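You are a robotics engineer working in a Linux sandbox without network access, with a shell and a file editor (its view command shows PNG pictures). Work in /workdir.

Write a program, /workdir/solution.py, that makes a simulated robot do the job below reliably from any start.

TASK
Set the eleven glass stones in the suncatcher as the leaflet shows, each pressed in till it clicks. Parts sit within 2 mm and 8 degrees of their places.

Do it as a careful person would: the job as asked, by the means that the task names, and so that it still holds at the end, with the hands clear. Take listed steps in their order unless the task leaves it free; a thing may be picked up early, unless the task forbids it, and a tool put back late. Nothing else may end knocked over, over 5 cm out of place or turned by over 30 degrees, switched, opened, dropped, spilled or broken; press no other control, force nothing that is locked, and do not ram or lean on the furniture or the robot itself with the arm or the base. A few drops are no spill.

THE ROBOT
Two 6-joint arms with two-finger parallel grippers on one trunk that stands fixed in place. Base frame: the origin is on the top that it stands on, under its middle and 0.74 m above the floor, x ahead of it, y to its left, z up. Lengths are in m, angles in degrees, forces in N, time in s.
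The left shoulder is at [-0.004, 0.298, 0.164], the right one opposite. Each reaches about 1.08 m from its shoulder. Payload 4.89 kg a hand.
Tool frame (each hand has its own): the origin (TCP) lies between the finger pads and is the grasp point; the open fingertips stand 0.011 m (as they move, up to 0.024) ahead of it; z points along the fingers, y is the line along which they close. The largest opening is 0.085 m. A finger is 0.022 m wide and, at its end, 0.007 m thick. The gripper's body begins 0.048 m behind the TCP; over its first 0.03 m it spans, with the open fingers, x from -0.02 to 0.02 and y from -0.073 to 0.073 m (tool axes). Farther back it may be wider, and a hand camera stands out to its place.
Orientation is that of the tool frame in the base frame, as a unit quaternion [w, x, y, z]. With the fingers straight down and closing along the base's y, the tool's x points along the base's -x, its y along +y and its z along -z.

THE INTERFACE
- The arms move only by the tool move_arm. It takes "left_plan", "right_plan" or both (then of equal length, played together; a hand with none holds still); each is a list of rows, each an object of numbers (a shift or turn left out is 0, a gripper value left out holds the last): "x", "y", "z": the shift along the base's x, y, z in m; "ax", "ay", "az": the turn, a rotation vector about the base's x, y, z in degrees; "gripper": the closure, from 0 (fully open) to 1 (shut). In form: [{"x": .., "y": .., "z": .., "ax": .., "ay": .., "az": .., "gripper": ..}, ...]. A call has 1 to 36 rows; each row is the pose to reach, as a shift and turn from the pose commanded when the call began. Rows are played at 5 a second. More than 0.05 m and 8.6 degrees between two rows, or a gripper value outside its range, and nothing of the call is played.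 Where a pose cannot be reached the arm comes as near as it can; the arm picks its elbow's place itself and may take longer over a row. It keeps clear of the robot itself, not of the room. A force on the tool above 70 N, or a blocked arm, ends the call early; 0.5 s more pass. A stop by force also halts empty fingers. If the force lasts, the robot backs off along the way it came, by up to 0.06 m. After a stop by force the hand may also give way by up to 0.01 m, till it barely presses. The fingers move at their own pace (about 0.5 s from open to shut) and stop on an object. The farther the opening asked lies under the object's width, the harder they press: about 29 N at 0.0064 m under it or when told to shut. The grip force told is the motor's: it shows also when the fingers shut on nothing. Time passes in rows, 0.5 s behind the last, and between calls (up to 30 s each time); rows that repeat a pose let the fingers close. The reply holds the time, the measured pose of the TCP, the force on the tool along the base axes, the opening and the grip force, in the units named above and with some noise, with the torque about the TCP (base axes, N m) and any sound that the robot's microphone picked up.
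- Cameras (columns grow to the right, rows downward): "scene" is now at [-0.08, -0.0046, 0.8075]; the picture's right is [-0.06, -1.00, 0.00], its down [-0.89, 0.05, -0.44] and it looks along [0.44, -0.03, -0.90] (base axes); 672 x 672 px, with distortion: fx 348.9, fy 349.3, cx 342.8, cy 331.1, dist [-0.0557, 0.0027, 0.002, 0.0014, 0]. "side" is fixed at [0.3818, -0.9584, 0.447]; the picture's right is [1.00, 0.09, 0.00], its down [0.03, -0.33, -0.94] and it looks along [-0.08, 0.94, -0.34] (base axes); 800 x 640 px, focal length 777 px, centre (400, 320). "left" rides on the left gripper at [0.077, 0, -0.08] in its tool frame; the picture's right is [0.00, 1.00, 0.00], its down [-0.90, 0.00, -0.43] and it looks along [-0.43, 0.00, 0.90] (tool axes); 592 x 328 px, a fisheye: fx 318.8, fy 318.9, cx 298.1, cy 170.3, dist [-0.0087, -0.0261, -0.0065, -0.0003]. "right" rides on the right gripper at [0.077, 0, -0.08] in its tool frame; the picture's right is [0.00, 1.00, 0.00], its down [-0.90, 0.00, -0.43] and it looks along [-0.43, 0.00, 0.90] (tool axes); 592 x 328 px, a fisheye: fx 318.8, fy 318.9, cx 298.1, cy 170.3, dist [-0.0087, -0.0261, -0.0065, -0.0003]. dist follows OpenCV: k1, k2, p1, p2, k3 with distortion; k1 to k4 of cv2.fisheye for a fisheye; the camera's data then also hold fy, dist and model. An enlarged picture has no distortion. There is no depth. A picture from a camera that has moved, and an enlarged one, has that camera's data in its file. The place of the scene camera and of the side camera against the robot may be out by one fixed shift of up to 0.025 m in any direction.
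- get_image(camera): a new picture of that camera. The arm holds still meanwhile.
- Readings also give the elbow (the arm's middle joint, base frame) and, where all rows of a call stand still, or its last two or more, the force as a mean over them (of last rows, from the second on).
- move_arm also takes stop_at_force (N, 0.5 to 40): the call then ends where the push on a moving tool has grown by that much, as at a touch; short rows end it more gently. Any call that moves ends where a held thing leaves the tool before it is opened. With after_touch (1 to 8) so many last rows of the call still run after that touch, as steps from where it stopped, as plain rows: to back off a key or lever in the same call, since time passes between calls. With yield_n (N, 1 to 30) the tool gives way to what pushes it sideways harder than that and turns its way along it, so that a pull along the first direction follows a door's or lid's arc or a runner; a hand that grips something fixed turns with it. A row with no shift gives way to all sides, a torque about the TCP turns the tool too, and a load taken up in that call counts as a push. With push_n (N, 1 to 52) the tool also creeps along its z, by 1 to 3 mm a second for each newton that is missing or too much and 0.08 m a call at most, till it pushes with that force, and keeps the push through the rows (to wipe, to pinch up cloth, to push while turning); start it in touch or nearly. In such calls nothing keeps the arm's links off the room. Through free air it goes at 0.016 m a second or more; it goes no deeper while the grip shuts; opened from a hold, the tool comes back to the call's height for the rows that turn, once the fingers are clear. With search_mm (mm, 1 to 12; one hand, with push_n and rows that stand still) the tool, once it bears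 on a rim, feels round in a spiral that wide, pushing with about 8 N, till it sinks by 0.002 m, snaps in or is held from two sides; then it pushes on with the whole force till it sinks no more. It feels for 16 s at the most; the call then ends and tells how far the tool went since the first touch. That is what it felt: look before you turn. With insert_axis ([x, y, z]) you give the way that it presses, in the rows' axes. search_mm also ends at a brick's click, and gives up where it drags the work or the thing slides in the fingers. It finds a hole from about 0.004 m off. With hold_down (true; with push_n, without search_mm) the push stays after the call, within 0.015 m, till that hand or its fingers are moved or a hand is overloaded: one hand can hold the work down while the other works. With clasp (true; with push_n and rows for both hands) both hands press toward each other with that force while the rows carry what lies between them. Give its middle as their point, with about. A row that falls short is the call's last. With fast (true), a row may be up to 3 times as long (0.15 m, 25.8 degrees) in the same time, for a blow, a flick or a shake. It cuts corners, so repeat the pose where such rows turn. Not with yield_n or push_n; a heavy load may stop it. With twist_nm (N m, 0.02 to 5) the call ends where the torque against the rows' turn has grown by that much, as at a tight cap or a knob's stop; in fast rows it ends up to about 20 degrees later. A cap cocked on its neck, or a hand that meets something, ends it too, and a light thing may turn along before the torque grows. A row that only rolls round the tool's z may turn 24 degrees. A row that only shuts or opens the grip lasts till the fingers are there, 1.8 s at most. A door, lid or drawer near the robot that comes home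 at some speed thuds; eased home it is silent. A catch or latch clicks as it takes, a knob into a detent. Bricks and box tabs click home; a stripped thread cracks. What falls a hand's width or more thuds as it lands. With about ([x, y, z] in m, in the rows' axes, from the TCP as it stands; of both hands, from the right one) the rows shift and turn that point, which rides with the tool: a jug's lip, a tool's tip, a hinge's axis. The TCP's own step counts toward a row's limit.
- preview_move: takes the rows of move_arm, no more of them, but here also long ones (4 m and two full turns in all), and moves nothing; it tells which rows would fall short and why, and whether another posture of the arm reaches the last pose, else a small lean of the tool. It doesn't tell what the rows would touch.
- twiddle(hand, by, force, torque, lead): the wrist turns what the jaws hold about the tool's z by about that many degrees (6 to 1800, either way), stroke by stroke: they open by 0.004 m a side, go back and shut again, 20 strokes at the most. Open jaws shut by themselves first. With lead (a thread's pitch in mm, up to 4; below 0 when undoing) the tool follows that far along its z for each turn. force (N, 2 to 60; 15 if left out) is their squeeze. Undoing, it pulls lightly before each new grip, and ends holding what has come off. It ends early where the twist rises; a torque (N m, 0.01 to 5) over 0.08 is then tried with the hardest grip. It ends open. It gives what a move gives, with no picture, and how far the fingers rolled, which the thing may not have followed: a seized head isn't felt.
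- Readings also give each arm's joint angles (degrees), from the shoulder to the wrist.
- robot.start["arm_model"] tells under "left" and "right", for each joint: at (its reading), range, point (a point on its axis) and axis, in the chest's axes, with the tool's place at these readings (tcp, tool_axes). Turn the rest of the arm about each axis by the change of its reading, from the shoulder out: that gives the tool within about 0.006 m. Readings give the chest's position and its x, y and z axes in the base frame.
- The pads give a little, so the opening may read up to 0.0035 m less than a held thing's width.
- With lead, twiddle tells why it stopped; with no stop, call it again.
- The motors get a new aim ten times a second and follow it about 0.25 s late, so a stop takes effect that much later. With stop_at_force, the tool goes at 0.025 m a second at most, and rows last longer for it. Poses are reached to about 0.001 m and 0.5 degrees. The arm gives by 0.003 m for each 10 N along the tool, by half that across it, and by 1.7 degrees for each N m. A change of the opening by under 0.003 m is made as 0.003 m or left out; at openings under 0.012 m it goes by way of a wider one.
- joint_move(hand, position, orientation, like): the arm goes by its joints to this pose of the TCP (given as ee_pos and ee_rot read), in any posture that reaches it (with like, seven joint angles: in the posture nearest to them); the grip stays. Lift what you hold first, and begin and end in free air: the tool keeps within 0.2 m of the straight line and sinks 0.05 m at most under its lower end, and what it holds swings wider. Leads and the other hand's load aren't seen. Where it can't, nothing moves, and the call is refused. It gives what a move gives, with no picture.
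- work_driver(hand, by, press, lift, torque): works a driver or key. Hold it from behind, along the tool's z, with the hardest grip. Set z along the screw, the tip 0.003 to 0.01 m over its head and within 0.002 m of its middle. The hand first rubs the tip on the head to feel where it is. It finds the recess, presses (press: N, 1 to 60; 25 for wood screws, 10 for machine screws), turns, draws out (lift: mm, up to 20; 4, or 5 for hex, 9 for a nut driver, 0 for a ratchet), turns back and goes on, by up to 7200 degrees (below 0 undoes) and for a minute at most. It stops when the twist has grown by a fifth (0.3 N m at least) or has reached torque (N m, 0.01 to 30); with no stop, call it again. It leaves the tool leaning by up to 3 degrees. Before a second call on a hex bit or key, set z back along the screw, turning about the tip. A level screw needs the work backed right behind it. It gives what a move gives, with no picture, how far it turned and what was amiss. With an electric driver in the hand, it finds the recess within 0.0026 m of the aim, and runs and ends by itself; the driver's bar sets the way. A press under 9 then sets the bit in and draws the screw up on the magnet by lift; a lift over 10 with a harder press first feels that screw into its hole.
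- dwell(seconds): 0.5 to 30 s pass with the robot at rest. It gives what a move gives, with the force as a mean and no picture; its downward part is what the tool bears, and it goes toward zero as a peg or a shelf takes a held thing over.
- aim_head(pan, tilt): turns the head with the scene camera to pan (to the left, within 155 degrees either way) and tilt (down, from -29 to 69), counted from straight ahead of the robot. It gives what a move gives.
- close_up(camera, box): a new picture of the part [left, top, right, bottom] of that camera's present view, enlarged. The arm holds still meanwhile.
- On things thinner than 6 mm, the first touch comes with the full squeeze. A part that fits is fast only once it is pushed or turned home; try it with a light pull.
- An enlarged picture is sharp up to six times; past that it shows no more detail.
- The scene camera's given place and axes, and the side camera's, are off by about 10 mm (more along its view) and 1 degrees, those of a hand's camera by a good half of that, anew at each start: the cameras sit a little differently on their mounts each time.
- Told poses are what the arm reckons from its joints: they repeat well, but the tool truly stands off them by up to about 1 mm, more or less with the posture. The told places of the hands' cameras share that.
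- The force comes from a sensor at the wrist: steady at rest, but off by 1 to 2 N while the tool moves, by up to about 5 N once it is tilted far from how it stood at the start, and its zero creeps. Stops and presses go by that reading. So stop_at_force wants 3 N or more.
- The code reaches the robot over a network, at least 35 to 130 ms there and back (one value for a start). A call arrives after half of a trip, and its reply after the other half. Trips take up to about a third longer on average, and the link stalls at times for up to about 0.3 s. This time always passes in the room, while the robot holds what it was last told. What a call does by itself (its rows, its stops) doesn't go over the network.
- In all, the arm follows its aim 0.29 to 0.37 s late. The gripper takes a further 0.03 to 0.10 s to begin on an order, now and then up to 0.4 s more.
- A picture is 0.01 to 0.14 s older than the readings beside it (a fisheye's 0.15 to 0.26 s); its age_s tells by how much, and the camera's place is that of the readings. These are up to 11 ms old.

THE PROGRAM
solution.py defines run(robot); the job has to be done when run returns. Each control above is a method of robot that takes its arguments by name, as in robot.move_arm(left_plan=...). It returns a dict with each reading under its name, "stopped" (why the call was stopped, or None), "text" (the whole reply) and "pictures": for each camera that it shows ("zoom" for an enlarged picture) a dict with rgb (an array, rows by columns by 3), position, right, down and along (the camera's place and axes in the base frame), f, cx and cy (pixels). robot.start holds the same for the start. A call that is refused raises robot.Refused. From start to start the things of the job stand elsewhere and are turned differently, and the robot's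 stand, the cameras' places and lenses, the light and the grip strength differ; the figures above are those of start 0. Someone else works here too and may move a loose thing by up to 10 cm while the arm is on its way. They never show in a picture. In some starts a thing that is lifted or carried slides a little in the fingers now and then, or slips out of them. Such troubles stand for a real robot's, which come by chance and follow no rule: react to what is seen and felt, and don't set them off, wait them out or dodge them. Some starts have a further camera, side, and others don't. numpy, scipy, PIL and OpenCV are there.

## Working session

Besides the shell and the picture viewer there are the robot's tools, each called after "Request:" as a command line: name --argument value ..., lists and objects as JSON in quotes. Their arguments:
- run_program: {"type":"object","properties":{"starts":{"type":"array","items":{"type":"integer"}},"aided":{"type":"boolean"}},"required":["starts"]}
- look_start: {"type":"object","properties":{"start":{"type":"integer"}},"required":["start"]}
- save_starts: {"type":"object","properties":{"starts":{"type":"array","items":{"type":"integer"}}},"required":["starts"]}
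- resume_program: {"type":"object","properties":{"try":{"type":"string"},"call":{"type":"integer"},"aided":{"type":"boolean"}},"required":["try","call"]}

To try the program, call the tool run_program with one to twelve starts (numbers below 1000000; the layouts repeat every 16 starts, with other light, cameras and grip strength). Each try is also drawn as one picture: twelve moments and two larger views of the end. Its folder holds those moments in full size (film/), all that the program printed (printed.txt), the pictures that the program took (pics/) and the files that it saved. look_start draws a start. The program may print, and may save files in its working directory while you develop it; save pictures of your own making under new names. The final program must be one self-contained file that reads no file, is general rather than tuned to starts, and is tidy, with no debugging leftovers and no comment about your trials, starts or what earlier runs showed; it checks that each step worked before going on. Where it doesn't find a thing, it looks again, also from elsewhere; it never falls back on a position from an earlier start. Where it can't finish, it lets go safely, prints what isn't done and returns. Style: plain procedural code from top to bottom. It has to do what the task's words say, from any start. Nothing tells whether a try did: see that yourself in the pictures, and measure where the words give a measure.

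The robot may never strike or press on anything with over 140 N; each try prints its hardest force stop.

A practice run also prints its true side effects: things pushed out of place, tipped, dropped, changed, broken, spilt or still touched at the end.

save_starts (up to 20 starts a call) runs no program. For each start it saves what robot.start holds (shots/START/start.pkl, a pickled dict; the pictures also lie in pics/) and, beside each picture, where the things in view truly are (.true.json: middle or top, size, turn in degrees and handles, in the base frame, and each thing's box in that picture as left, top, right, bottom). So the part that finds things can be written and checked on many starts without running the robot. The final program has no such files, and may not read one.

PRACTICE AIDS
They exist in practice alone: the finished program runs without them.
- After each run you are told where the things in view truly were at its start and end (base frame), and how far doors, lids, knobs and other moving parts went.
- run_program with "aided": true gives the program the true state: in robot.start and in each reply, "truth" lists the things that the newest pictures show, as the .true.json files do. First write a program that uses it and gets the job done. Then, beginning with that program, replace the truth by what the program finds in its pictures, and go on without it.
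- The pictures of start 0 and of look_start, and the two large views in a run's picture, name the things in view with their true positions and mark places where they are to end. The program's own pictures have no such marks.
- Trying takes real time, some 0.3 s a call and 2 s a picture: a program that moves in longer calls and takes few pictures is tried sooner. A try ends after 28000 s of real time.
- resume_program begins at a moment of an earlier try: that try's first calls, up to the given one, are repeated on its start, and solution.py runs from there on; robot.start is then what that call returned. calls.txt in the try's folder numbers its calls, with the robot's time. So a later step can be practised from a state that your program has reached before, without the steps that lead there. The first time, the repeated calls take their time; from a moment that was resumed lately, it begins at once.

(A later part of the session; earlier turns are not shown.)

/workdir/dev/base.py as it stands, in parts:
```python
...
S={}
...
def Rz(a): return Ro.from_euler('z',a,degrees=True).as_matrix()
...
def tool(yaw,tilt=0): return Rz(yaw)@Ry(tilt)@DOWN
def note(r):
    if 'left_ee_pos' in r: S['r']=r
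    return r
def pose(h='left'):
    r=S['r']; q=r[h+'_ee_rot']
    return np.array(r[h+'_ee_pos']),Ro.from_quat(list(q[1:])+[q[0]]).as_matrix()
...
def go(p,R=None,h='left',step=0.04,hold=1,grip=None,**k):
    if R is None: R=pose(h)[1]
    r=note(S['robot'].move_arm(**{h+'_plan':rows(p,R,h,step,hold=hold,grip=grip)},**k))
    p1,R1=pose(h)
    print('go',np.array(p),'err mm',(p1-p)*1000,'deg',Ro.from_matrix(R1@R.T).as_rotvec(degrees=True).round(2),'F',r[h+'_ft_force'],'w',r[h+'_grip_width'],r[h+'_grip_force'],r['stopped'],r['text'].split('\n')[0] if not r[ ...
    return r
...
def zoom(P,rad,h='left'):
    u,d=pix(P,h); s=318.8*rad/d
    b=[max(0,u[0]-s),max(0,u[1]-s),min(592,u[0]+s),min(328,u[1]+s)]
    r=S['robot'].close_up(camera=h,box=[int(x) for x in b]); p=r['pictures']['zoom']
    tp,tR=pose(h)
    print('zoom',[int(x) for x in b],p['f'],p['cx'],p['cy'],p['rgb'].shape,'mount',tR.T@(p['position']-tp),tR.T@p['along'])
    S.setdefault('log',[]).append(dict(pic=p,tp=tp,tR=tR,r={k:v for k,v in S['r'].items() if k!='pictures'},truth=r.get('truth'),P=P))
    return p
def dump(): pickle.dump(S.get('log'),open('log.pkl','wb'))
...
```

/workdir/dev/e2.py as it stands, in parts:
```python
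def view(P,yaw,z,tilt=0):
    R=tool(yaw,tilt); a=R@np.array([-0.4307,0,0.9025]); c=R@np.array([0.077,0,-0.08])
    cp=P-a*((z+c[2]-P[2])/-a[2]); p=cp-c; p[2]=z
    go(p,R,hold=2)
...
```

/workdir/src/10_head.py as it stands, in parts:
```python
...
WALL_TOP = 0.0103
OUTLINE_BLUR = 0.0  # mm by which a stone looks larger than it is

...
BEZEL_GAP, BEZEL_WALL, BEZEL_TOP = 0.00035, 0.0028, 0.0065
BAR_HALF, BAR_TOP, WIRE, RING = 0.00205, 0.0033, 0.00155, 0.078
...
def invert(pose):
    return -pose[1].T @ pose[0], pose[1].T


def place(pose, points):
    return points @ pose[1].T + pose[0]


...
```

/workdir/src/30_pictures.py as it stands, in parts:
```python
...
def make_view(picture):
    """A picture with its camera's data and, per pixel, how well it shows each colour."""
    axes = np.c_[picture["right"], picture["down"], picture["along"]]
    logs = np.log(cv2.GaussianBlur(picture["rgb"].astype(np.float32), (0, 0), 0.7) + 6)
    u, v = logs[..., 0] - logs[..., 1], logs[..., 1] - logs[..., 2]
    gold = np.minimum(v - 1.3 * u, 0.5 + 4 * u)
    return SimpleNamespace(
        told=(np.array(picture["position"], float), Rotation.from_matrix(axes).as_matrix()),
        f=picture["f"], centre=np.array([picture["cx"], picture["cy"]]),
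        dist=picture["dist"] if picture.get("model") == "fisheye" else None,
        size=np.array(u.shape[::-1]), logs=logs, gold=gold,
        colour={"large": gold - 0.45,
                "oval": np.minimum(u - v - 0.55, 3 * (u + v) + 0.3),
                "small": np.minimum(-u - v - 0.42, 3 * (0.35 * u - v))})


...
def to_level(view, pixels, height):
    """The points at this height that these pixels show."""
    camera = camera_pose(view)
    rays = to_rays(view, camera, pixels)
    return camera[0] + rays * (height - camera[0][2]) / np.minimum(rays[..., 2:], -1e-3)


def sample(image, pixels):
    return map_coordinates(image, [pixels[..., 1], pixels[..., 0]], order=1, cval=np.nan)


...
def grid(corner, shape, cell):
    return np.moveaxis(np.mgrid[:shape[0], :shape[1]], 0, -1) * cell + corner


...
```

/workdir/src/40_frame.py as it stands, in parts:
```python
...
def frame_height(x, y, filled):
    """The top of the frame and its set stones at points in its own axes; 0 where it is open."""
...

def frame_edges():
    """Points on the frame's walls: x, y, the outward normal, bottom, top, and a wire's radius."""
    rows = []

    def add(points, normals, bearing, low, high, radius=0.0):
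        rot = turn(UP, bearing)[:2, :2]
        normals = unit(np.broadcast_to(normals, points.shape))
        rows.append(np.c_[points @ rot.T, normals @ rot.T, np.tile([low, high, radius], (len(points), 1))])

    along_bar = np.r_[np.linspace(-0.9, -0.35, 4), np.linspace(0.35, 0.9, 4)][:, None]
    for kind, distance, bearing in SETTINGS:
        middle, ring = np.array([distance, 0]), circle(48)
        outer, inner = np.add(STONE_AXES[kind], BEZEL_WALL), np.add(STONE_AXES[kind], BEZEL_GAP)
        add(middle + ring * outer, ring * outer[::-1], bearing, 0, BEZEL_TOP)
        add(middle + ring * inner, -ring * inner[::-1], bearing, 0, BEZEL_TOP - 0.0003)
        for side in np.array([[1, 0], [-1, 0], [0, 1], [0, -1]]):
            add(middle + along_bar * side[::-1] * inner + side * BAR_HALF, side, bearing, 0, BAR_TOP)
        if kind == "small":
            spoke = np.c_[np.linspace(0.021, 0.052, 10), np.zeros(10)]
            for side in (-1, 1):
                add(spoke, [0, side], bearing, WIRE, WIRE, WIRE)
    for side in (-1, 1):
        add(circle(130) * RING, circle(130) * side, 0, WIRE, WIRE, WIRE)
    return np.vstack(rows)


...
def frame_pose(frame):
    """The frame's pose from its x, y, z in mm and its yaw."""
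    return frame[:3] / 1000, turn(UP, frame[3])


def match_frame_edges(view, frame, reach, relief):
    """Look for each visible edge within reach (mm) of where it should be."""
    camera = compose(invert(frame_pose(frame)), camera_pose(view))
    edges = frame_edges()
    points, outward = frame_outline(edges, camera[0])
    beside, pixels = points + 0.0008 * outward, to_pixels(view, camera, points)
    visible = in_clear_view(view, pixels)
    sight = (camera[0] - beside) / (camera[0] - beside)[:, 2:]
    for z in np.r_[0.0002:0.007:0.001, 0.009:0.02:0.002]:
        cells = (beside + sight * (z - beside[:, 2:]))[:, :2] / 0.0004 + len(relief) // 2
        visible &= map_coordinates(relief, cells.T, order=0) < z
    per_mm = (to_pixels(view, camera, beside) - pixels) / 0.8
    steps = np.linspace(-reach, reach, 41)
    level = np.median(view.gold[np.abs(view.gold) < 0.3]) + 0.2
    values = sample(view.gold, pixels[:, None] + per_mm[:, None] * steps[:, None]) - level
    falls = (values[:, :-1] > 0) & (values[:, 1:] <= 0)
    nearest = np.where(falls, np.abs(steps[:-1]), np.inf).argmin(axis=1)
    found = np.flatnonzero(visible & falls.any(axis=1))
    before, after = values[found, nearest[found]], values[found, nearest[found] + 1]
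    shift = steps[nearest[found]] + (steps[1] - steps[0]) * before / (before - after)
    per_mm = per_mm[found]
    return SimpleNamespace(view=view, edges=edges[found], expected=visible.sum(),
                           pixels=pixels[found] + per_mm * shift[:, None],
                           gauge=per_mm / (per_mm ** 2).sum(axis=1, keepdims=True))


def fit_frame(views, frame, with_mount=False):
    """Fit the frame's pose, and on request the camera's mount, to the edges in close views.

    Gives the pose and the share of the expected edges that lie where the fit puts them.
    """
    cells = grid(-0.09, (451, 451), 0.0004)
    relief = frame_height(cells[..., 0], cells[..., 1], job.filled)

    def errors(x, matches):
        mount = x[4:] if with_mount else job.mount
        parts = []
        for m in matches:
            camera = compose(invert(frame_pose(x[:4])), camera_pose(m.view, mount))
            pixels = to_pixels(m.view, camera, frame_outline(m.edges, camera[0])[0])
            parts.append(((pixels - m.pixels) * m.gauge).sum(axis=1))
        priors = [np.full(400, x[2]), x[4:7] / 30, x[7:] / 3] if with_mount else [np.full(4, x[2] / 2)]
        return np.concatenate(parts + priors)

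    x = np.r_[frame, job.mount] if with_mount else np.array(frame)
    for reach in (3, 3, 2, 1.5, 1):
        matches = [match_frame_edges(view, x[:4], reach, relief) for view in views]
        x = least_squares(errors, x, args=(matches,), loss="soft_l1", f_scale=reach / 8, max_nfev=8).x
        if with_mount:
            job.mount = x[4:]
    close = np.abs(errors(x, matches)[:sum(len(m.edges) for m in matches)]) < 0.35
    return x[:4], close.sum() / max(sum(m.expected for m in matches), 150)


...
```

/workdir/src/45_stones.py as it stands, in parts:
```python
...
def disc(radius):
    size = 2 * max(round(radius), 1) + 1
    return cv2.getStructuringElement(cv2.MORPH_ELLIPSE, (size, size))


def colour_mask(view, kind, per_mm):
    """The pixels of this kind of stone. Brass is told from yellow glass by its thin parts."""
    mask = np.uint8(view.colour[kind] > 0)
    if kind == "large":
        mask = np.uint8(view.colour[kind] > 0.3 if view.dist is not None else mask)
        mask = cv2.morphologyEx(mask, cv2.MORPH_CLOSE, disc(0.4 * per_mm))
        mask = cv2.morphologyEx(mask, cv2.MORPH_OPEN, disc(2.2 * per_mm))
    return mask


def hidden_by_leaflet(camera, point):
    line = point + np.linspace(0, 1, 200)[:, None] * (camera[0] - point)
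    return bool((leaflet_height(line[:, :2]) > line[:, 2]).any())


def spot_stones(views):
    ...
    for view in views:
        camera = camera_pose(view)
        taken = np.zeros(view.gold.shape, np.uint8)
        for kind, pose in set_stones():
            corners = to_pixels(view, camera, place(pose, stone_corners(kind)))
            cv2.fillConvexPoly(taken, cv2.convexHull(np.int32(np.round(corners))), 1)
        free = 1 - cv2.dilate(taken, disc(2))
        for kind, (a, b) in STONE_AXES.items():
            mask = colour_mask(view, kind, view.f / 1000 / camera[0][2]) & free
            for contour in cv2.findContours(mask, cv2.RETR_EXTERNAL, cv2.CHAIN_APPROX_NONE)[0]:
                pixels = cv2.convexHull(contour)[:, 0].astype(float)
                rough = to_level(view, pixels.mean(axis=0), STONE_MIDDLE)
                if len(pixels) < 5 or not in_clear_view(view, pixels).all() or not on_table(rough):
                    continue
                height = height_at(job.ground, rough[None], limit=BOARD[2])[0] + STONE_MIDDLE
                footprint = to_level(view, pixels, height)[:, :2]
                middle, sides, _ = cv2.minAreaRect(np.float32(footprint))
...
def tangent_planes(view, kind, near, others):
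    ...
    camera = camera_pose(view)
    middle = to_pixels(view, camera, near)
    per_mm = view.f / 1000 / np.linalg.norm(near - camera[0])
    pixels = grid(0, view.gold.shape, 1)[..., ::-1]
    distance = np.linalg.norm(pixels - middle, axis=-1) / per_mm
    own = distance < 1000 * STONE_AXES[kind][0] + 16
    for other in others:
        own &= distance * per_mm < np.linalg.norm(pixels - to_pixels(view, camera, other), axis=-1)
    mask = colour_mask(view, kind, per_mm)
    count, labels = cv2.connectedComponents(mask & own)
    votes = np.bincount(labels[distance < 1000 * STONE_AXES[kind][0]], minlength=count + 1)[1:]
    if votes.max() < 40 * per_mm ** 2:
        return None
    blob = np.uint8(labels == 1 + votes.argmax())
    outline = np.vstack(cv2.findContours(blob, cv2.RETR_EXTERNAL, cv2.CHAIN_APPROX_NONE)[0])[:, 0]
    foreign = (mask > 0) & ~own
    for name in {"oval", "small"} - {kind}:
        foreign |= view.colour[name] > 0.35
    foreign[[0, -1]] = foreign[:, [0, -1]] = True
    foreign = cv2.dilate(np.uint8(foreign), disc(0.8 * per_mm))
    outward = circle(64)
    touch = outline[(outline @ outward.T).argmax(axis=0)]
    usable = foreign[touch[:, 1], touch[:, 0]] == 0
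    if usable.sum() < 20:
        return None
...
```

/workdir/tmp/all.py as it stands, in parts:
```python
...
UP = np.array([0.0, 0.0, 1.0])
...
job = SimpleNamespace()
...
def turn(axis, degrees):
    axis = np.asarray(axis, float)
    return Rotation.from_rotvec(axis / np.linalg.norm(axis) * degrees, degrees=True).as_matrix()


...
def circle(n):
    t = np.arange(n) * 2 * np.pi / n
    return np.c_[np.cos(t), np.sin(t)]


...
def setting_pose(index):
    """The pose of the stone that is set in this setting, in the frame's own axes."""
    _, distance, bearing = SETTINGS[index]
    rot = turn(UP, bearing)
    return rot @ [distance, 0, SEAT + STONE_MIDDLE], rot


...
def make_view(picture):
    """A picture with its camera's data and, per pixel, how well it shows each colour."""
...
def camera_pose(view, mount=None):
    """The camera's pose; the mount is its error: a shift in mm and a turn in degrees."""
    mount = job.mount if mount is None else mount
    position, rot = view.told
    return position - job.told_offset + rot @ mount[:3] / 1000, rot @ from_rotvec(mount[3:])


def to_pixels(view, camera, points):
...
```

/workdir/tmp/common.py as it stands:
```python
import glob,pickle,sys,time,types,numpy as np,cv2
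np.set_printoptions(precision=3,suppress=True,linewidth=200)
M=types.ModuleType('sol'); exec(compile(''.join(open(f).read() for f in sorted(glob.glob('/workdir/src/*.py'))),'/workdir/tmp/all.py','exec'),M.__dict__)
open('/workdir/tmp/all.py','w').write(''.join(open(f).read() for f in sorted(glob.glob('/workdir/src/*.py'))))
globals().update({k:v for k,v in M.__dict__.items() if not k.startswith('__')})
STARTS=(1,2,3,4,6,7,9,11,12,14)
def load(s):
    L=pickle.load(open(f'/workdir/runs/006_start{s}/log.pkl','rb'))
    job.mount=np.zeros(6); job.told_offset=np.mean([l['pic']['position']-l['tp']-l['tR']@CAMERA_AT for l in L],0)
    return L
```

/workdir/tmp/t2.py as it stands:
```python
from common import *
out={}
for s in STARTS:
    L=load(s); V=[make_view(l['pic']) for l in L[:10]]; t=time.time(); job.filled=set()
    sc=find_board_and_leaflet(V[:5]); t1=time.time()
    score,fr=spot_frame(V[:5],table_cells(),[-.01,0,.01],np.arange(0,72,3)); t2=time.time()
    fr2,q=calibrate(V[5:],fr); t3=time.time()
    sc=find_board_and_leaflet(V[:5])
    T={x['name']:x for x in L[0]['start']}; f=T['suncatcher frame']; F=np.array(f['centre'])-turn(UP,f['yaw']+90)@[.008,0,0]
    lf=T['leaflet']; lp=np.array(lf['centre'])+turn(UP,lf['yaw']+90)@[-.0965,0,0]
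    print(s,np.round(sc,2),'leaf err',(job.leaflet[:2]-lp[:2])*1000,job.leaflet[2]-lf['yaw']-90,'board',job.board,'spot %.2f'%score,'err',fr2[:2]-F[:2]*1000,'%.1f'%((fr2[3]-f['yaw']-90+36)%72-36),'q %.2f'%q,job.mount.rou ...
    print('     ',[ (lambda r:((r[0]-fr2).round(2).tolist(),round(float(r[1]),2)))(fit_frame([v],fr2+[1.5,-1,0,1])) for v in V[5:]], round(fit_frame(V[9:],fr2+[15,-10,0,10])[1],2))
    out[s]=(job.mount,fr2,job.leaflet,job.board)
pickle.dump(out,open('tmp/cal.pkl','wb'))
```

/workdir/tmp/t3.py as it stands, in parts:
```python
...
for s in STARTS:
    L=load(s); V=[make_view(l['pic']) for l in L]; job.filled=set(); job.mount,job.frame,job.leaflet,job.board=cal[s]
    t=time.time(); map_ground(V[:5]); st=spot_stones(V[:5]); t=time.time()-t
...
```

View /workdir/tmp/a.png

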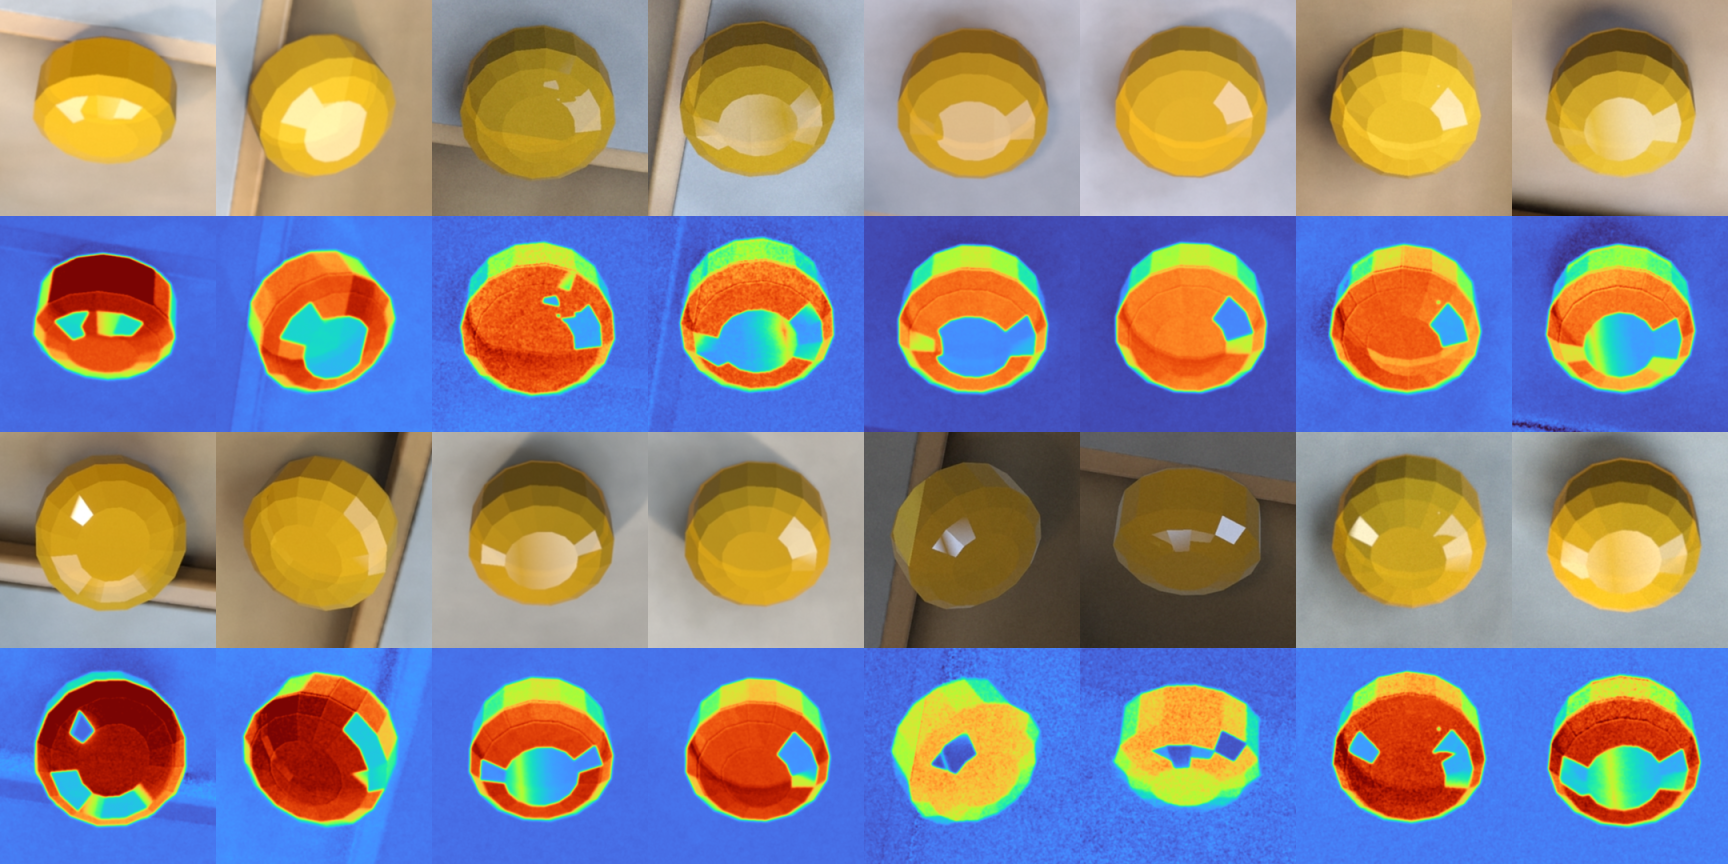

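```bash
cd /workdir; cat > tmp/t4.py <<'E'
from common import *
cal=pickle.load(open('tmp/cal.pkl','rb'))
ims=[]
def add(v,c,k,n=230):
    f=lambda im:cv2.resize(cv2.getRectSubPix(im,(n,n),(float(c[0]),float(c[1]))),(200,200),interpolation=cv2.INTER_AREA)
    l=v.logs; u,w=l[...,0]-l[...,1],l[...,1]-l[...,2]
    g=cv2.applyColorMap(np.uint8(np.clip(((u-w if k else -u-w)+.2)*160,0,255)),cv2.COLORMAP_TURBO)[...,::-1].copy()
    ims.append(np.vstack([f(np.uint8(np.clip(np.exp(l)-6,0,255))),f(g)]))
for s,ii in ((4,(10,11)),(9,(12,13)),(1,(12,16,17)),(12,(10,11)),(7,(14,15)),(11,(10,))):
    L=load(s); job.mount=cal[s][0]
    for i in ii:
        l=L[i]; v=make_view(l['pic']); k='oval' in l['stone']['name']; add(v,to_pixels(v,camera_pose(v),np.array(l['stone']['centre'])),k,280 if k else 180)
L=pickle.load(open('runs/005_start0/log.pkl','rb')); print(len(L))
for l in L[:4]:
    v=make_view(l['pic']); add(v,(296,296),0,590)
cv2.imwrite('tmp/a.png',np.vstack([np.hstack(ims[:8]),np.hstack(ims[8:16])])[...,::-1])
E
python3 tmp/t4.py
```

```text
12
```

View /workdir/tmp/a.png

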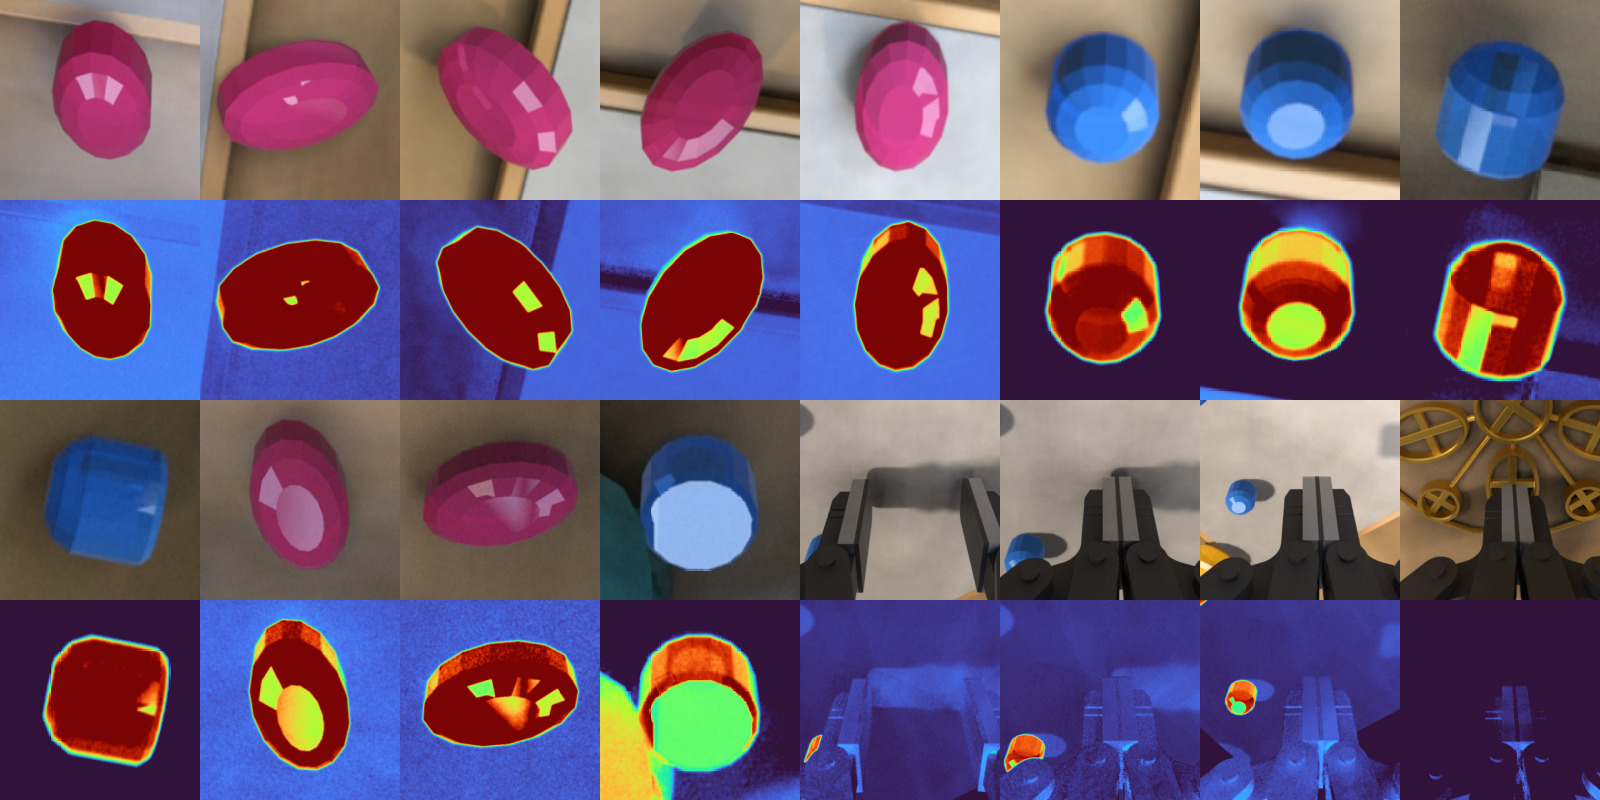

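```bash
cd /workdir; python3 - <<'E'
import re
def sub(f,a,b):
    s=open(f).read(); assert s.count(a)==1,(f,a,s.count(a)); open(f,'w').write(s.replace(a,b))
sub('src/30_pictures.py','''    gold = np.minimum(v - 1.3 * u, 0.5 + 4 * u)
''','''    gold = np.minimum(v - 1.3 * u, 0.5 + 4 * u)
    gold -= np.median(gold[np.abs(gold) < 0.3])
''')
sub('src/30_pictures.py','gold - 0.45','gold - 0.2')
sub('src/30_pictures.py','u - v - 0.55','u - v - 0.45')
sub('src/30_pictures.py','-u - v - 0.42, 3 * (0.35 * u - v)','-u - v - 0.35, 3 * (0.35 * u - v)')
sub('src/40_frame.py','''    level = np.median(view.gold[np.abs(view.gold) < 0.3]) + 0.2
    values = sample(view.gold, pixels[:, None] + per_mm[:, None] * steps[:, None]) - level
''','''    values = sample(view.gold, pixels[:, None] + per_mm[:, None] * steps[:, None]) - 0.2
''')
s=open('src/45_stones.py').read()
i,j=s.index('def colour_mask'),s.index('def hidden_by_leaflet')
s=s[:i]+'''def brass_mask(view, per_mm):
    """The pixels that show the frame, which is as yellow as the large stone."""
    pixels = grid(0, view.gold.shape, 1)[..., ::-1]
    mask = np.zeros(view.gold.shape, bool)
    for z in (0.0, BAR_TOP - 0.0002, BEZEL_TOP - 0.0002):
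        local = place(invert(frame_pose(job.frame)), to_level(view, pixels, z))
        mask |= relief_at(local[..., :2]) > z
    return cv2.dilate(np.uint8(mask), disc(0.8 * per_mm))


def colour_mask(view, kind, per_mm):
    """The pixels of this kind of stone, and those that cannot be told."""
    unknown = brass_mask(view, per_mm) if kind == "large" else np.zeros(view.gold.shape, np.uint8)
    mask = cv2.morphologyEx(np.uint8(view.colour[kind] > 0) & (1 - unknown), cv2.MORPH_OPEN, disc(0.3 * per_mm))
    if unknown.any():
        mask |= unknown & cv2.morphologyEx(mask, cv2.MORPH_CLOSE, disc(5 * per_mm))
    return mask, unknown


'''+s[j:]
s=s.replace("colour_mask(view, kind, view.f / 1000 / camera[0][2]) & free","colour_mask(view, kind, view.f / 1000 / camera[0][2])[0] & free")
s=s.replace("    mask = colour_mask(view, kind, per_mm)\n","    mask, unknown = colour_mask(view, kind, per_mm)\n")
s=s.replace("foreign = (mask > 0) & ~own\n","foreign = ((mask > 0) & ~own) | (unknown > 0)\n")
open('src/45_stones.py','w').write(s)
sub('src/40_frame.py','''def frame_edges():''','''def note_filled(filled):
    """Keep the list of filled settings and the frame's relief that goes with it."""
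    cells = grid(-0.09, (451, 451), 0.0004)
    job.filled, job.relief = filled, frame_height(cells[..., 0], cells[..., 1], filled)


def relief_at(points):
    return map_coordinates(job.relief, np.moveaxis((points + 0.09) / 0.0004, -1, 0), order=0)


def frame_edges():''')
sub('src/40_frame.py','''        cells = (beside + sight * (z - beside[:, 2:]))[:, :2] / 0.0004 + len(relief) // 2
        visible &= map_coordinates(relief, cells.T, order=0) < z
''','''        visible &= relief_at((beside + sight * (z - beside[:, 2:]))[:, :2]) < z
''')
sub('src/40_frame.py','def match_frame_edges(view, frame, reach, relief)','def match_frame_edges(view, frame, reach)')
sub('src/40_frame.py','reach, relief) for','reach) for')
sub('src/40_frame.py','''    cells = grid(-0.09, (451, 451), 0.0004)
    relief = frame_height(cells[..., 0], cells[..., 1], job.filled)

''','')
sub('src/10_head.py','OUTLINE_BLUR = 0.0 ','OUTLINE_BLUR = 0.0 ')
E
sed -i 's/job.filled=set()/note_filled(set())/' tmp/t2.py tmp/t3.py; python3 tmp/t3.py | grep -v '    oval'
```

```text
1 11 err [1.3 0.7 1.2 0.7 0.4 0.4 1.1 0.9 0.5 1.2 1.4] share [0.96 1.07] 0.6s
    large n 128 err [ 0.4 -0.7  0.5] tilt 22 (21) yaw 0.0 low -0.36 misfit 0.098 bias 0.04 0.2s
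    small n 128 err [ 0.5 -0.4  0.3] tilt 2 (0) yaw 0.0 low -0.05 misfit 0.169 bias 0.04 0.1s
2 11 err [1.4 0.9 1.4 1.3 1.8 1.4 1.8 1.9 1.9 1.4 1.4] share [0.98 1.12] 0.5s
    large n 128 err [-0.5 -0.3  0.6] tilt 2 (0) yaw 0.0 low 8.02 misfit 0.171 bias 0.13 0.2s
    small n 128 err [-0.2 -0.4 -0. ] tilt 0 (0) yaw 0.0 low 7.94 misfit 0.046 bias -0.02 0.1s
3 11 err [1.5 2.  1.2 2.3 1.4 1.8 1.6 1.5 1.5 1.6 1.9] share [0.83 1.21] 0.5s
    large n 128 err [0.6 0.1 0.4] tilt 2 (0) yaw 0.0 low 7.88 misfit 0.144 bias 0.10 0.2s
    small n 128 err [0.4 0.3 0.5] tilt 1 (0) yaw 0.0 low 8.32 misfit 0.089 bias 0.06 0.1s
4 11 err [0.8 1.8 1.1 0.9 1.2 1.  1.5 1.9 1.8 1.8 1. ] share [0.83 1.23] 0.5s
    large n 128 err [ 0.3 -0.1  0.7] tilt 1 (0) yaw 0.0 low 0.35 misfit 0.138 bias 0.07 0.2s
    small n 128 err [-0.1  0.4  0.8] tilt 1 (0) yaw 0.0 low 8.74 misfit 0.115 bias 0.01 0.1s
6 11 err [2.  2.1 2.1 2.2 2.  1.9 1.7 1.5 2.  1.2 2. ] share [0.95 1.16] 0.5s
    large n 128 err [-1.6  0.2  0.5] tilt 20 (19) yaw 0.0 low 0.03 misfit 0.149 bias 0.03 0.2s
    small n 128 err [-1.6 -0.2 -0.1] tilt 1 (0) yaw 0.0 low 7.68 misfit 0.052 bias 0.02 0.1s
7 11 err [1.  1.3 0.8 0.9 0.6 1.6 1.1 1.7 1.1 1.2 1.9] share [1.   1.17] 0.5s
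    large n 128 err [-0.6  0.1  0.7] tilt 35 (32) yaw 0.0 low -0.17 misfit 0.092 bias 0.03 0.2s
    small n 128 err [0.2 0.  0.7] tilt 1 (0) yaw 0.0 low 0.53 misfit 0.076 bias 0.05 0.1s
9 11 err [4.4 1.6 1.9 1.5 1.6 2.1 1.3 1.2 1.4 2.2 1.4] share [0.75 1.08] 0.5s
    large n 128 err [0.1 0.1 0.2] tilt 1 (0) yaw 0.0 low 7.87 misfit 0.195 bias 0.08 0.2s
    small n 128 err [ 0.2  0.1 -0. ] tilt 0 (0) yaw 0.0 low 7.94 misfit 0.124 bias 0.10 0.1s
11 12 err [1.2 1.  0.5 1.4 1.7 1.3 1.5 1.  0.6 1.  1.2] share [0.66 1.2 ] 0.5s
    small n 128 err [-0.4 -0.4 -1.1] tilt 180 (180) yaw 0.0 low -0.93 misfit 0.062 bias -0.03 0.1s
    large n 128 err [-0.  -0.3  0.4] tilt 28 (24) yaw 0.0 low -0.38 misfit 0.193 bias 0.07 0.2s
    small n 128 err [-0.5 -0.   0.3] tilt 1 (0) yaw 0.0 low 8.26 misfit 0.047 bias -0.02 0.1s
12 11 err [1.5 0.6 1.5 0.7 0.8 1.4 1.8 0.3 1.9 1.4 0.4] share [0.83 1.16] 0.5s
    small n 128 err [-0.1  0.4 -0.1] tilt 88 (90) yaw 0.0 low -0.70 misfit 0.164 bias 0.08 0.1s
    large n 128 err [ 0.7  0.8 -0. ] tilt 1 (0) yaw 0.0 low 7.68 misfit 0.162 bias 0.06 0.2s
    small n 128 err [ 0.7  0.8 -0.4] tilt 1 (0) yaw 0.0 low 7.53 misfit 0.112 bias 0.03 0.1s
14 11 err [1.3 1.6 1.3 1.8 2.3 2.  2.  1.8 2.3 1.4 1.5] share [0.73 1.12] 0.5s
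    none large
    small n 128 err [-0.9  0.1 -0.2] tilt 2 (0) yaw 0.0 low 7.53 misfit 0.085 bias 0.05 0.1s
```

```bash
cd /workdir; ls runs/002_start0/pics | grep png | tr '\n' ' '; cat dev/e1.py; python3 - <<'E'
import pickle,numpy as np
for s in range(16):
    import json
    t=json.load(open(f'shots/{s}/pics/000_scene.true.json')); t=t['things'] if isinstance(t,dict) else t
    o=[(x['name'][:5],x['centre'][:2],x['tilt']) for x in t if ('stone' in x['name'] and x['centre'][0]<.15) or ('frame' in x['name'] and x['centre'][0]<.22)]
    if o: print(s,o)
E
```

```text
000_left.png 000_right.png 000_scene.png 000_side.png 001_zoom.png 002_zoom.png 003_zoom.png 004_zoom.png 005_zoom.png 006_zoom.png 007_zoom.png 008_zoom.png 009_zoom.png 010_zoom.png 011_zoom.png 013_left.png def run(robot):
    S['robot']=robot; note(robot.start)
    print(type(robot.start['truth']))
    for h in ['left','right']:
        p,R=pose(h); go([p[0],p[1],0.36],h=h)
    go([0.3,-0.62,0.36],tool(-30),h='right')
    go([0.05,-0.8,0.36],tool(-80),h='right')
    go([-0.15,-0.75,0.36],tool(-120),h='right')
    print(S['r']['text'])
    F=np.array(truth('frame')[0]['centre'])
    go([F[0],F[1],0.36],tool(0))
    robot.get_image(camera='scene'); robot.get_image(camera='side')
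    for yaw,z,tilt in [(0,0.2,0),(0,0.12,0),(-60,0.12,0),(-120,0.12,0),(-180,0.12,0),(-90,0.07,0),(60,0.12,0),(0,0.05,0),(0,0.1,25)]:
        R=tool(yaw,tilt); a=R@np.array([-0.4307,0,0.9025]); c=R@np.array([0.077,0,-0.08])
        cz=z+c[2]; cp=F-a*(cz/-a[2]); p=cp-c; p[2]=z
        if abs(yaw-S.get('yaw',0))>100: go(pose()[0],tool((yaw+S['yaw'])/2))
        S['yaw']=yaw
        go(p,R,hold=2); zoom(F,0.095); zoom(F,0.03)
    go([F[0],F[1],0.15],tool(0))
    for g in [0.2,0.4,0.5,0.6,0.7,0.8,0.9,1.0]:
        grip(g)
        if g in (0.5,0.8,1.0): zoom(pose()[0]-[0,0,0.01],0.035); robot.close_up(camera='side',box=[330,100,530,300])
    grip(0)
    go([0.2,-0.15,0.15],tool(-90)); robot.get_image(camera='left');robot.get_image(camera='side')
    robot.aim_head(pan=-90,tilt=40); robot.get_image(camera='scene')
    robot.aim_head(pan=90,tilt=40); robot.get_image(camera='scene')
    dump()
1 [('sunca', [0.21, 0.13], 0), ('small', [0.14, -0.229], 0), ('small', [0.111, -0.126], 0)]
3 [('sunca', [0.181, 0.184], 0), ('oval ', [0.139, -0.063], 0)]
4 [('sunca', [0.181, 0.165], 0), ('large', [0.088, -0.125], 0)]
6 [('sunca', [0.195, 0.091], 0), ('large', [0.111, -0.167], 19)]
7 [('sunca', [0.176, 0.116], 0), ('large', [0.119, -0.272], 32), ('small', [0.109, -0.105], 0)]
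12 [('sunca', [0.193, 0.084], 0), ('small', [0.143, -0.202], 0)]
14 [('sunca', [0.191, 0.129], 0), ('oval ', [0.139, -0.197], 0), ('oval ', [0.114, -0.113], 22)]
```

```bash
cd /workdir; ls runs/003_start0/pics | grep png | tr '\n' ' '; python3 - <<'E'
import sys; sys.path.insert(0,'tmp')
from common import *
import json
cal=pickle.load(open('tmp/cal.pkl','rb'))
L=load(2); job.mount=cal[2][0]; ims=[]
for i in (0,1,2):
    v=make_view(L[i]['pic']); im=cv2.resize(L[i]['pic']['rgb'],None,fx=3,fy=3,interpolation=cv2.INTER_CUBIC)
    for z,col in ((0,(255,0,0)),(.05,(0,255,0)),(.1,(0,0,255)),(.2,(255,255,0))):
        for q in to_pixels(v,camera_pose(v),np.c_[circle(40)*.045+[.04,0],np.full(40,z)]): cv2.circle(im,tuple(np.int32(q*3+1)),2,col,-1)
    c=to_pixels(v,camera_pose(v),np.array([.03,0,.05]))*3
    ims.append(cv2.getRectSubPix(im,(450,400),(float(c[0]),float(c[1]))))
fs=[f for f in sorted(glob.glob('runs/003_start0/pics/*zoom.json')) if abs(json.load(open(f))['position'][1]+.958)<.01]; print(fs)
b=[cv2.resize(cv2.imread(f[:-4]+'png')[...,::-1],(450,450)) for f in fs[:3]]
cv2.imwrite('tmp/a.png',np.vstack([np.hstack(ims)]+([np.hstack(b)] if len(b)==3 else []))[...,::-1])
E
```

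```text
000_left.png 000_right.png 000_scene.png 000_side.png 008_scene.png 009_side.png 011_zoom.png 012_zoom.png 014_zoom.png 015_zoom.png 018_zoom.png 019_zoom.png 021_zoom.png 022_zoom.png 025_zoom.png 026_zoom.png 028_zoom.png 029_zoom.png 033_zoom.png 034_zoom.png 037_zoom.png 038_zoom.png 040_zoom.png 041_zoom.png 047_zoom.png 048_zoom.png 052_zoom.png 053_zoom.png 057_zoom.png 058_zoom.png 062_left.png 063_side.png 065_scene.png 067_scene.png ['runs/003_start0/pics/048_zoom.json', 'runs/003_start0/pics/053_zoom.json', 'runs/003_start0/pics/058_zoom.json']
```

View /workdir/tmp/a.png

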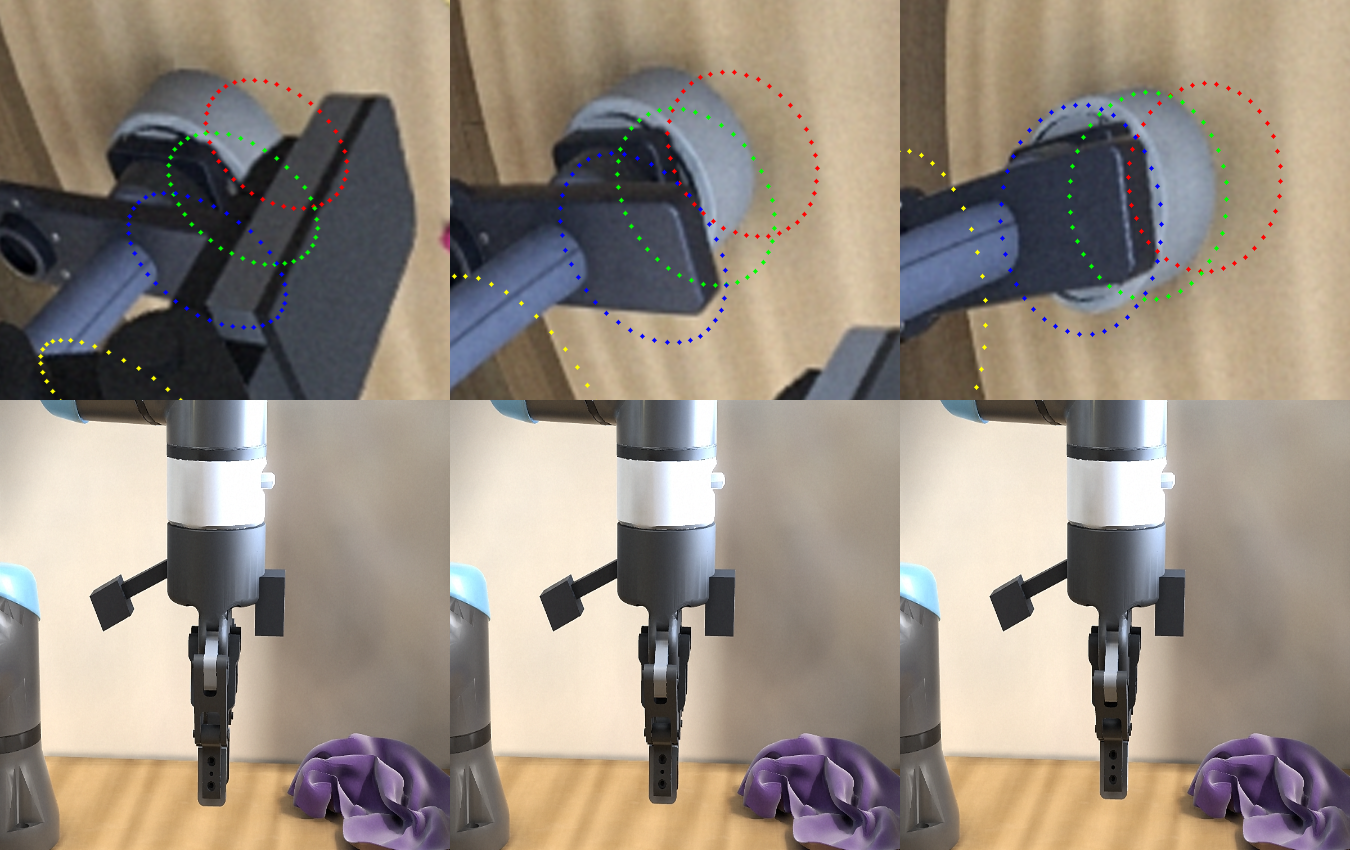

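```bash
cd /workdir; python3 - <<'E'
import sys; sys.path.insert(0,'tmp')
from common import *
import json
for s in range(16):
    t=json.load(open(f'shots/{s}/pics/000_scene.true.json')); t=t['things'] if isinstance(t,dict) else t
    f=[x for x in t if 'frame' in x['name']][0]; F=np.array(f['centre'])-turn(UP,f['yaw']+90)@[.008,0,0]
    P=np.array([place((F,turn(UP,f['yaw']+90)),setting_pose(i)[0]) for i in range(11)])
    st=pickle.load(open(f'shots/{s}/start.pkl','rb'))
    print(s,F[:2],np.sort(np.linalg.norm(P[:,:2]-[.06,.42],axis=1))[:3],st['arm_model']['left']['point'][0],st['chest position'])
E
cat > dev/e5.py <<'E'
def run(robot):
    import io,contextlib
    S['robot']=robot; note(robot.start)
    with contextlib.redirect_stdout(io.StringIO()):
        p,R=pose(); go([p[0],p[1],0.34]); go([0.3,0.1,0.34],tool(-60)); go([0.25,0.1,0.1],tool(-60))
    first=True
    for d in (0.17,0.185,0.2,0.215,0.23,0.26):
        line=''
        for yaw in range(-240,110,30):
            P=np.array([.06,.42,.028])+Rz(-62)@[d,0,0]
            p0,R0=pose(); w=np.array([0,0,yaw+60.])
            rows_=[dict(zip(['x','y','z','ax','ay','az'],map(float,np.r_[a,w]))) for a in (0*p0,P-p0+[0,0,.05],P-p0)]
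            rows_[0]['gripper']=0.7
            r=robot.preview_move(left_plan=rows_)
            if first or (d==.2 and yaw==-60): print({k:v for k,v in r.items() if k not in('pictures','truth')}); first=False
            line+=' %d:%s'%(yaw,'ok' if 'short' not in r['text'] else 'X')
            S.setdefault('log',[]).append((d,yaw,r['text']))
        print(d,line)
    dump()
E
cat dev/base.py dev/e5.py > solution.py
```

```text
0 [0.315 0.124] [0.334 0.346 0.348] [0.06, 0.42, 0.0] [0.0002, -0.0, 0.1642]
1 [0.217 0.126] [0.267 0.299 0.3  ] [0.06, 0.42, 0.0] [-0.0001, -0.0001, 0.1641]
2 [0.231 0.137] [0.278 0.281 0.288] [0.06, 0.42, 0.0] [0.0001, -0.0, 0.1639]
3 [0.185 0.177] [0.222 0.224 0.23 ] [0.06, 0.42, 0.0] [0.0001, 0.0, 0.1641]
4 [0.187 0.16 ] [0.226 0.251 0.262] [0.06, 0.42, 0.0] [0.0001, -0.0001, 0.164]
5 [0.273 0.026] [0.386 0.407 0.412] [0.06, 0.42, 0.0] [-0.0001, -0.0001, 0.164]
6 [0.189 0.097] [0.289 0.306 0.309] [0.06, 0.42, 0.0] [-0.0, 0.0, 0.164]
7 [0.174 0.124] [0.252 0.281 0.287] [0.06, 0.42, 0.0] [-0.0, -0.0, 0.1641]
8 [0.369 0.078] [0.394 0.426 0.427] [0.06, 0.42, 0.0] [0.0001, -0.0001, 0.1641]
9 [0.259 0.061] [0.352 0.369 0.369] [0.06, 0.42, 0.0] [-0.0, 0.0001, 0.1642]
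10 [0.287 0.141] [0.295 0.322 0.331] [0.06, 0.42, 0.0] [-0.0, 0.0001, 0.1641]
11 [0.234 0.118] [0.282 0.311 0.317] [0.06, 0.42, 0.0] [-0.0, 0.0, 0.164]
12 [0.193 0.092] [0.293 0.313 0.316] [0.06, 0.42, 0.0] [-0.0, 0.0002, 0.1641]
13 [0.287 0.171] [0.271 0.302 0.304] [0.06, 0.42, 0.0] [-0.0002, -0.0, 0.1639]
14 [0.188 0.136] [0.245 0.276 0.279] [0.06, 0.42, 0.0] [0.0, -0.0001, 0.1639]
15 [0.372 0.171] [0.341 0.357 0.357] [0.06, 0.42, 0.0] [-0.0001, -0.0, 0.1639]
```

Request:
run_program --starts '[3]' --aided true

```text
start 3: the program ran to its end; ended at 12 s after 75 calls; force stops 0; side effects: none; picture: runs/007_start3/film.png
truly, at the start (base frame, m): suncatcher frame middle [0.181, 0.184, 0.003], turned 26.0 degrees; large round stone middle [0.271, -0.214, 0.016], turned -93.0 degrees; oval stone middle [0.203, -0.055, 0.016], turned -3.0 degrees; oval stone middle [0.212, -0.258, 0.016], turned -83.0 degrees; oval stone middle [0.139, -0.063, 0.016], turned -57.0 degrees; oval stone middle [0.15, -0.25, 0.016], turned -114.0 degrees; oval stone middle [0.172, -0.128, 0.016], turned 72.0 degrees; small round stone middle [0.262, -0.139, 0.016], turned 92.0 degrees; small round stone middle [0.352, -0.163, 0.008], turned -176.0 degrees; small round stone middle [0.351, -0.228, 0.008], turned 57.0 degrees; small round stone middle [0.329, -0.05, 0.008], turned 101.0 degrees; small round stone middle [0.223, -0.18, 0.016], turned -87.0 degrees; leaflet middle [0.468, 0.125, 0.133], turned -91.0 degrees; teal t-shirt middle [0.28, -0.387, 0.032], its own corners (two of the hem, then the upper outer ends) [[0.285, -0.466, 0.001], [0.276, -0.394, 0.001], [0.378, -0.337, 0.001], [0.203, -0.442, 0.001]], the middle of its top edge [0.302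, -0.303, 0.005], 20% lying open; window handle middle [0.629, -0.193, 0.587], turned to 0.0 degrees (shut 0.0, open 90.0)
truly, at the end (base frame, m): suncatcher frame middle [0.181, 0.184, 0.003], turned 26.0 degrees; large round stone middle [0.271, -0.214, 0.016], turned -93.0 degrees; oval stone middle [0.203, -0.055, 0.016], turned -3.0 degrees; oval stone middle [0.212, -0.258, 0.016], turned -83.0 degrees; oval stone middle [0.139, -0.063, 0.016], turned -57.0 degrees; oval stone middle [0.15, -0.25, 0.016], turned -114.0 degrees; oval stone middle [0.172, -0.128, 0.016], turned 72.0 degrees; small round stone middle [0.262, -0.139, 0.016], turned 92.0 degrees; small round stone middle [0.352, -0.163, 0.008], turned -176.0 degrees; small round stone middle [0.351, -0.228, 0.008], turned 57.0 degrees; small round stone middle [0.329, -0.05, 0.008], turned 101.0 degrees; small round stone middle [0.223, -0.18, 0.016], turned -87.0 degrees; leaflet middle [0.468, 0.125, 0.133], turned -91.0 degrees; white bead board middle [0.219, -0.14, 0.004], turned -90.0 degrees; teal t-shirt middle [0.28, -0.387, 0.032], its own corners (two of the hem, then the upper outer ends) [[0.285, -0.466, 0.001], [0.276, -0.394, 0.001], [0.378, -0.337, 0.001], [0.203, -0.442, 0.001]], the middle of its top edge [0.302, -0.303, 0.005], 20% lying open; window handle middle [0.629, -0.193, 0.587], turned to 0.0 degrees (shut 0.0, open 90.0)
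truly, parts that move: window handle turns from 0 (shut) to 90 (open) degrees: 0 at the start, 0 to 0 on the way, 0 at the end
{'stopped': None, 'text': 'left hand would fall short: row 1, 2, 3 (row 1: joint 6 at its end (1 is at the shoulder); short by 0.002 m and 26.0 degrees; no clear posture reaches the last pose from here; it does with the tool turned by [8.0, -13.0, 0.0] degrees about the base axes)', 'left hand would fall short': 'row 1, 2, 3 (row 1: joint 6 at its end (1 is at the shoulder); short by 0.002 m and 26.0 degrees; no clear posture reaches the last pose from here; it does with the tool turned by [8.0, -13.0, 0.0] degrees about the base axes)'}
0.17  -240:X -210:X -180:X -150:X -120:X -90:X -60:X -30:X 0:X 30:X 60:X 90:X
0.185  -240:X -210:X -180:X -150:X -120:X -90:X -60:X -30:X 0:X 30:X 60:X 90:X
{'stopped': None, 'text': "left hand would fall short: row 3 (row 3: the arm would meet the robot's body; short by 0.048 m and 0.0 degrees; another posture of the arm reaches the last pose)", 'left hand would fall short': "row 3 (row 3: the arm would meet the robot's body; short by 0.048 m and 0.0 degrees; another posture of the arm reaches the last pose)"}
0.2  -240:X -210:X -180:X -150:X -120:X -90:X -60:X -30:X 0:X 30:X 60:X 90:X
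0.215  -240:X -210:X -180:X -150:X -120:X -90:X -60:X -30:X 0:X 30:X 60:X 90:X
0.23  -240:X -210:X -180:X -150:X -120:X -90:X -60:X -30:X 0:X 30:X 60:X 90:X
0.26  -240:X -210:X -180:ok -150:ok -120:ok -90:ok -60:ok -30:ok 0:ok 30:ok 60:ok 90:ok
```

```bash
cd /workdir; python3 - <<'E'
import pickle
for d,y,t in pickle.load(open('runs/007_start3/log.pkl','rb')):
    if y in(-150,-60,30) and d>.19: print(d,y,t[27:])
E
```

```text
0.2 -150  row 3 (row 3: the arm would meet the robot's body; short by 0.044 m and 0.0 degrees; another posture of the arm reaches the last pose)
0.2 -60  row 3 (row 3: the arm would meet the robot's body; short by 0.048 m and 0.0 degrees; another posture of the arm reaches the last pose)
0.2 30  row 3 (row 3: the arm would meet the robot's body; short by 0.043 m and 0.0 degrees; no clear posture reaches the last pose from here; it does with the tool turned by [4.0, 14.0, 0.0] degrees about the base axes)
0.215 -150  row 3 (row 3: the arm would meet the robot's body; short by 0.035 m and 0.0 degrees; no clear posture reaches the last pose from here; it does with the tool turned by [13.0, 8.0, 0.0] degrees about the base axes)
0.215 -60  row 3 (row 3: the arm would meet the robot's body; short by 0.034 m and 0.0 degrees; no clear posture reaches the last pose from here; it does with the tool turned by [4.0, 14.0, 0.0] degrees about the base axes)
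0.215 30  row 3 (row 3: the arm would meet the robot's body; short by 0.034 m and 0.0 degrees; no clear posture reaches the last pose from here; it does with the tool turned by [4.0, 14.0, 0.0] degrees about the base axes)
0.23 -150  row 3 (row 3: the arm would meet the robot's body; short by 0.023 m and 0.0 degrees; no clear posture reaches the last pose from here; it does with the tool turned by [13.0, 8.0, 0.0] degrees about the base axes)
0.23 -60  row 3 (row 3: the arm would meet the robot's body; short by 0.021 m and 0.0 degrees; no clear posture reaches the last pose from here; it does with the tool turned by [4.0, 14.0, 0.0] degrees about the base axes)
0.23 30  row 3 (row 3: the arm would meet the robot's body; short by 0.021 m and 0.0 degrees; no clear posture reaches the last pose from here; it does with the tool turned by [-14.0, 4.0, 0.0] degrees about the base axes)
0.26 -150 
0.26 -60 
0.26 30 
```

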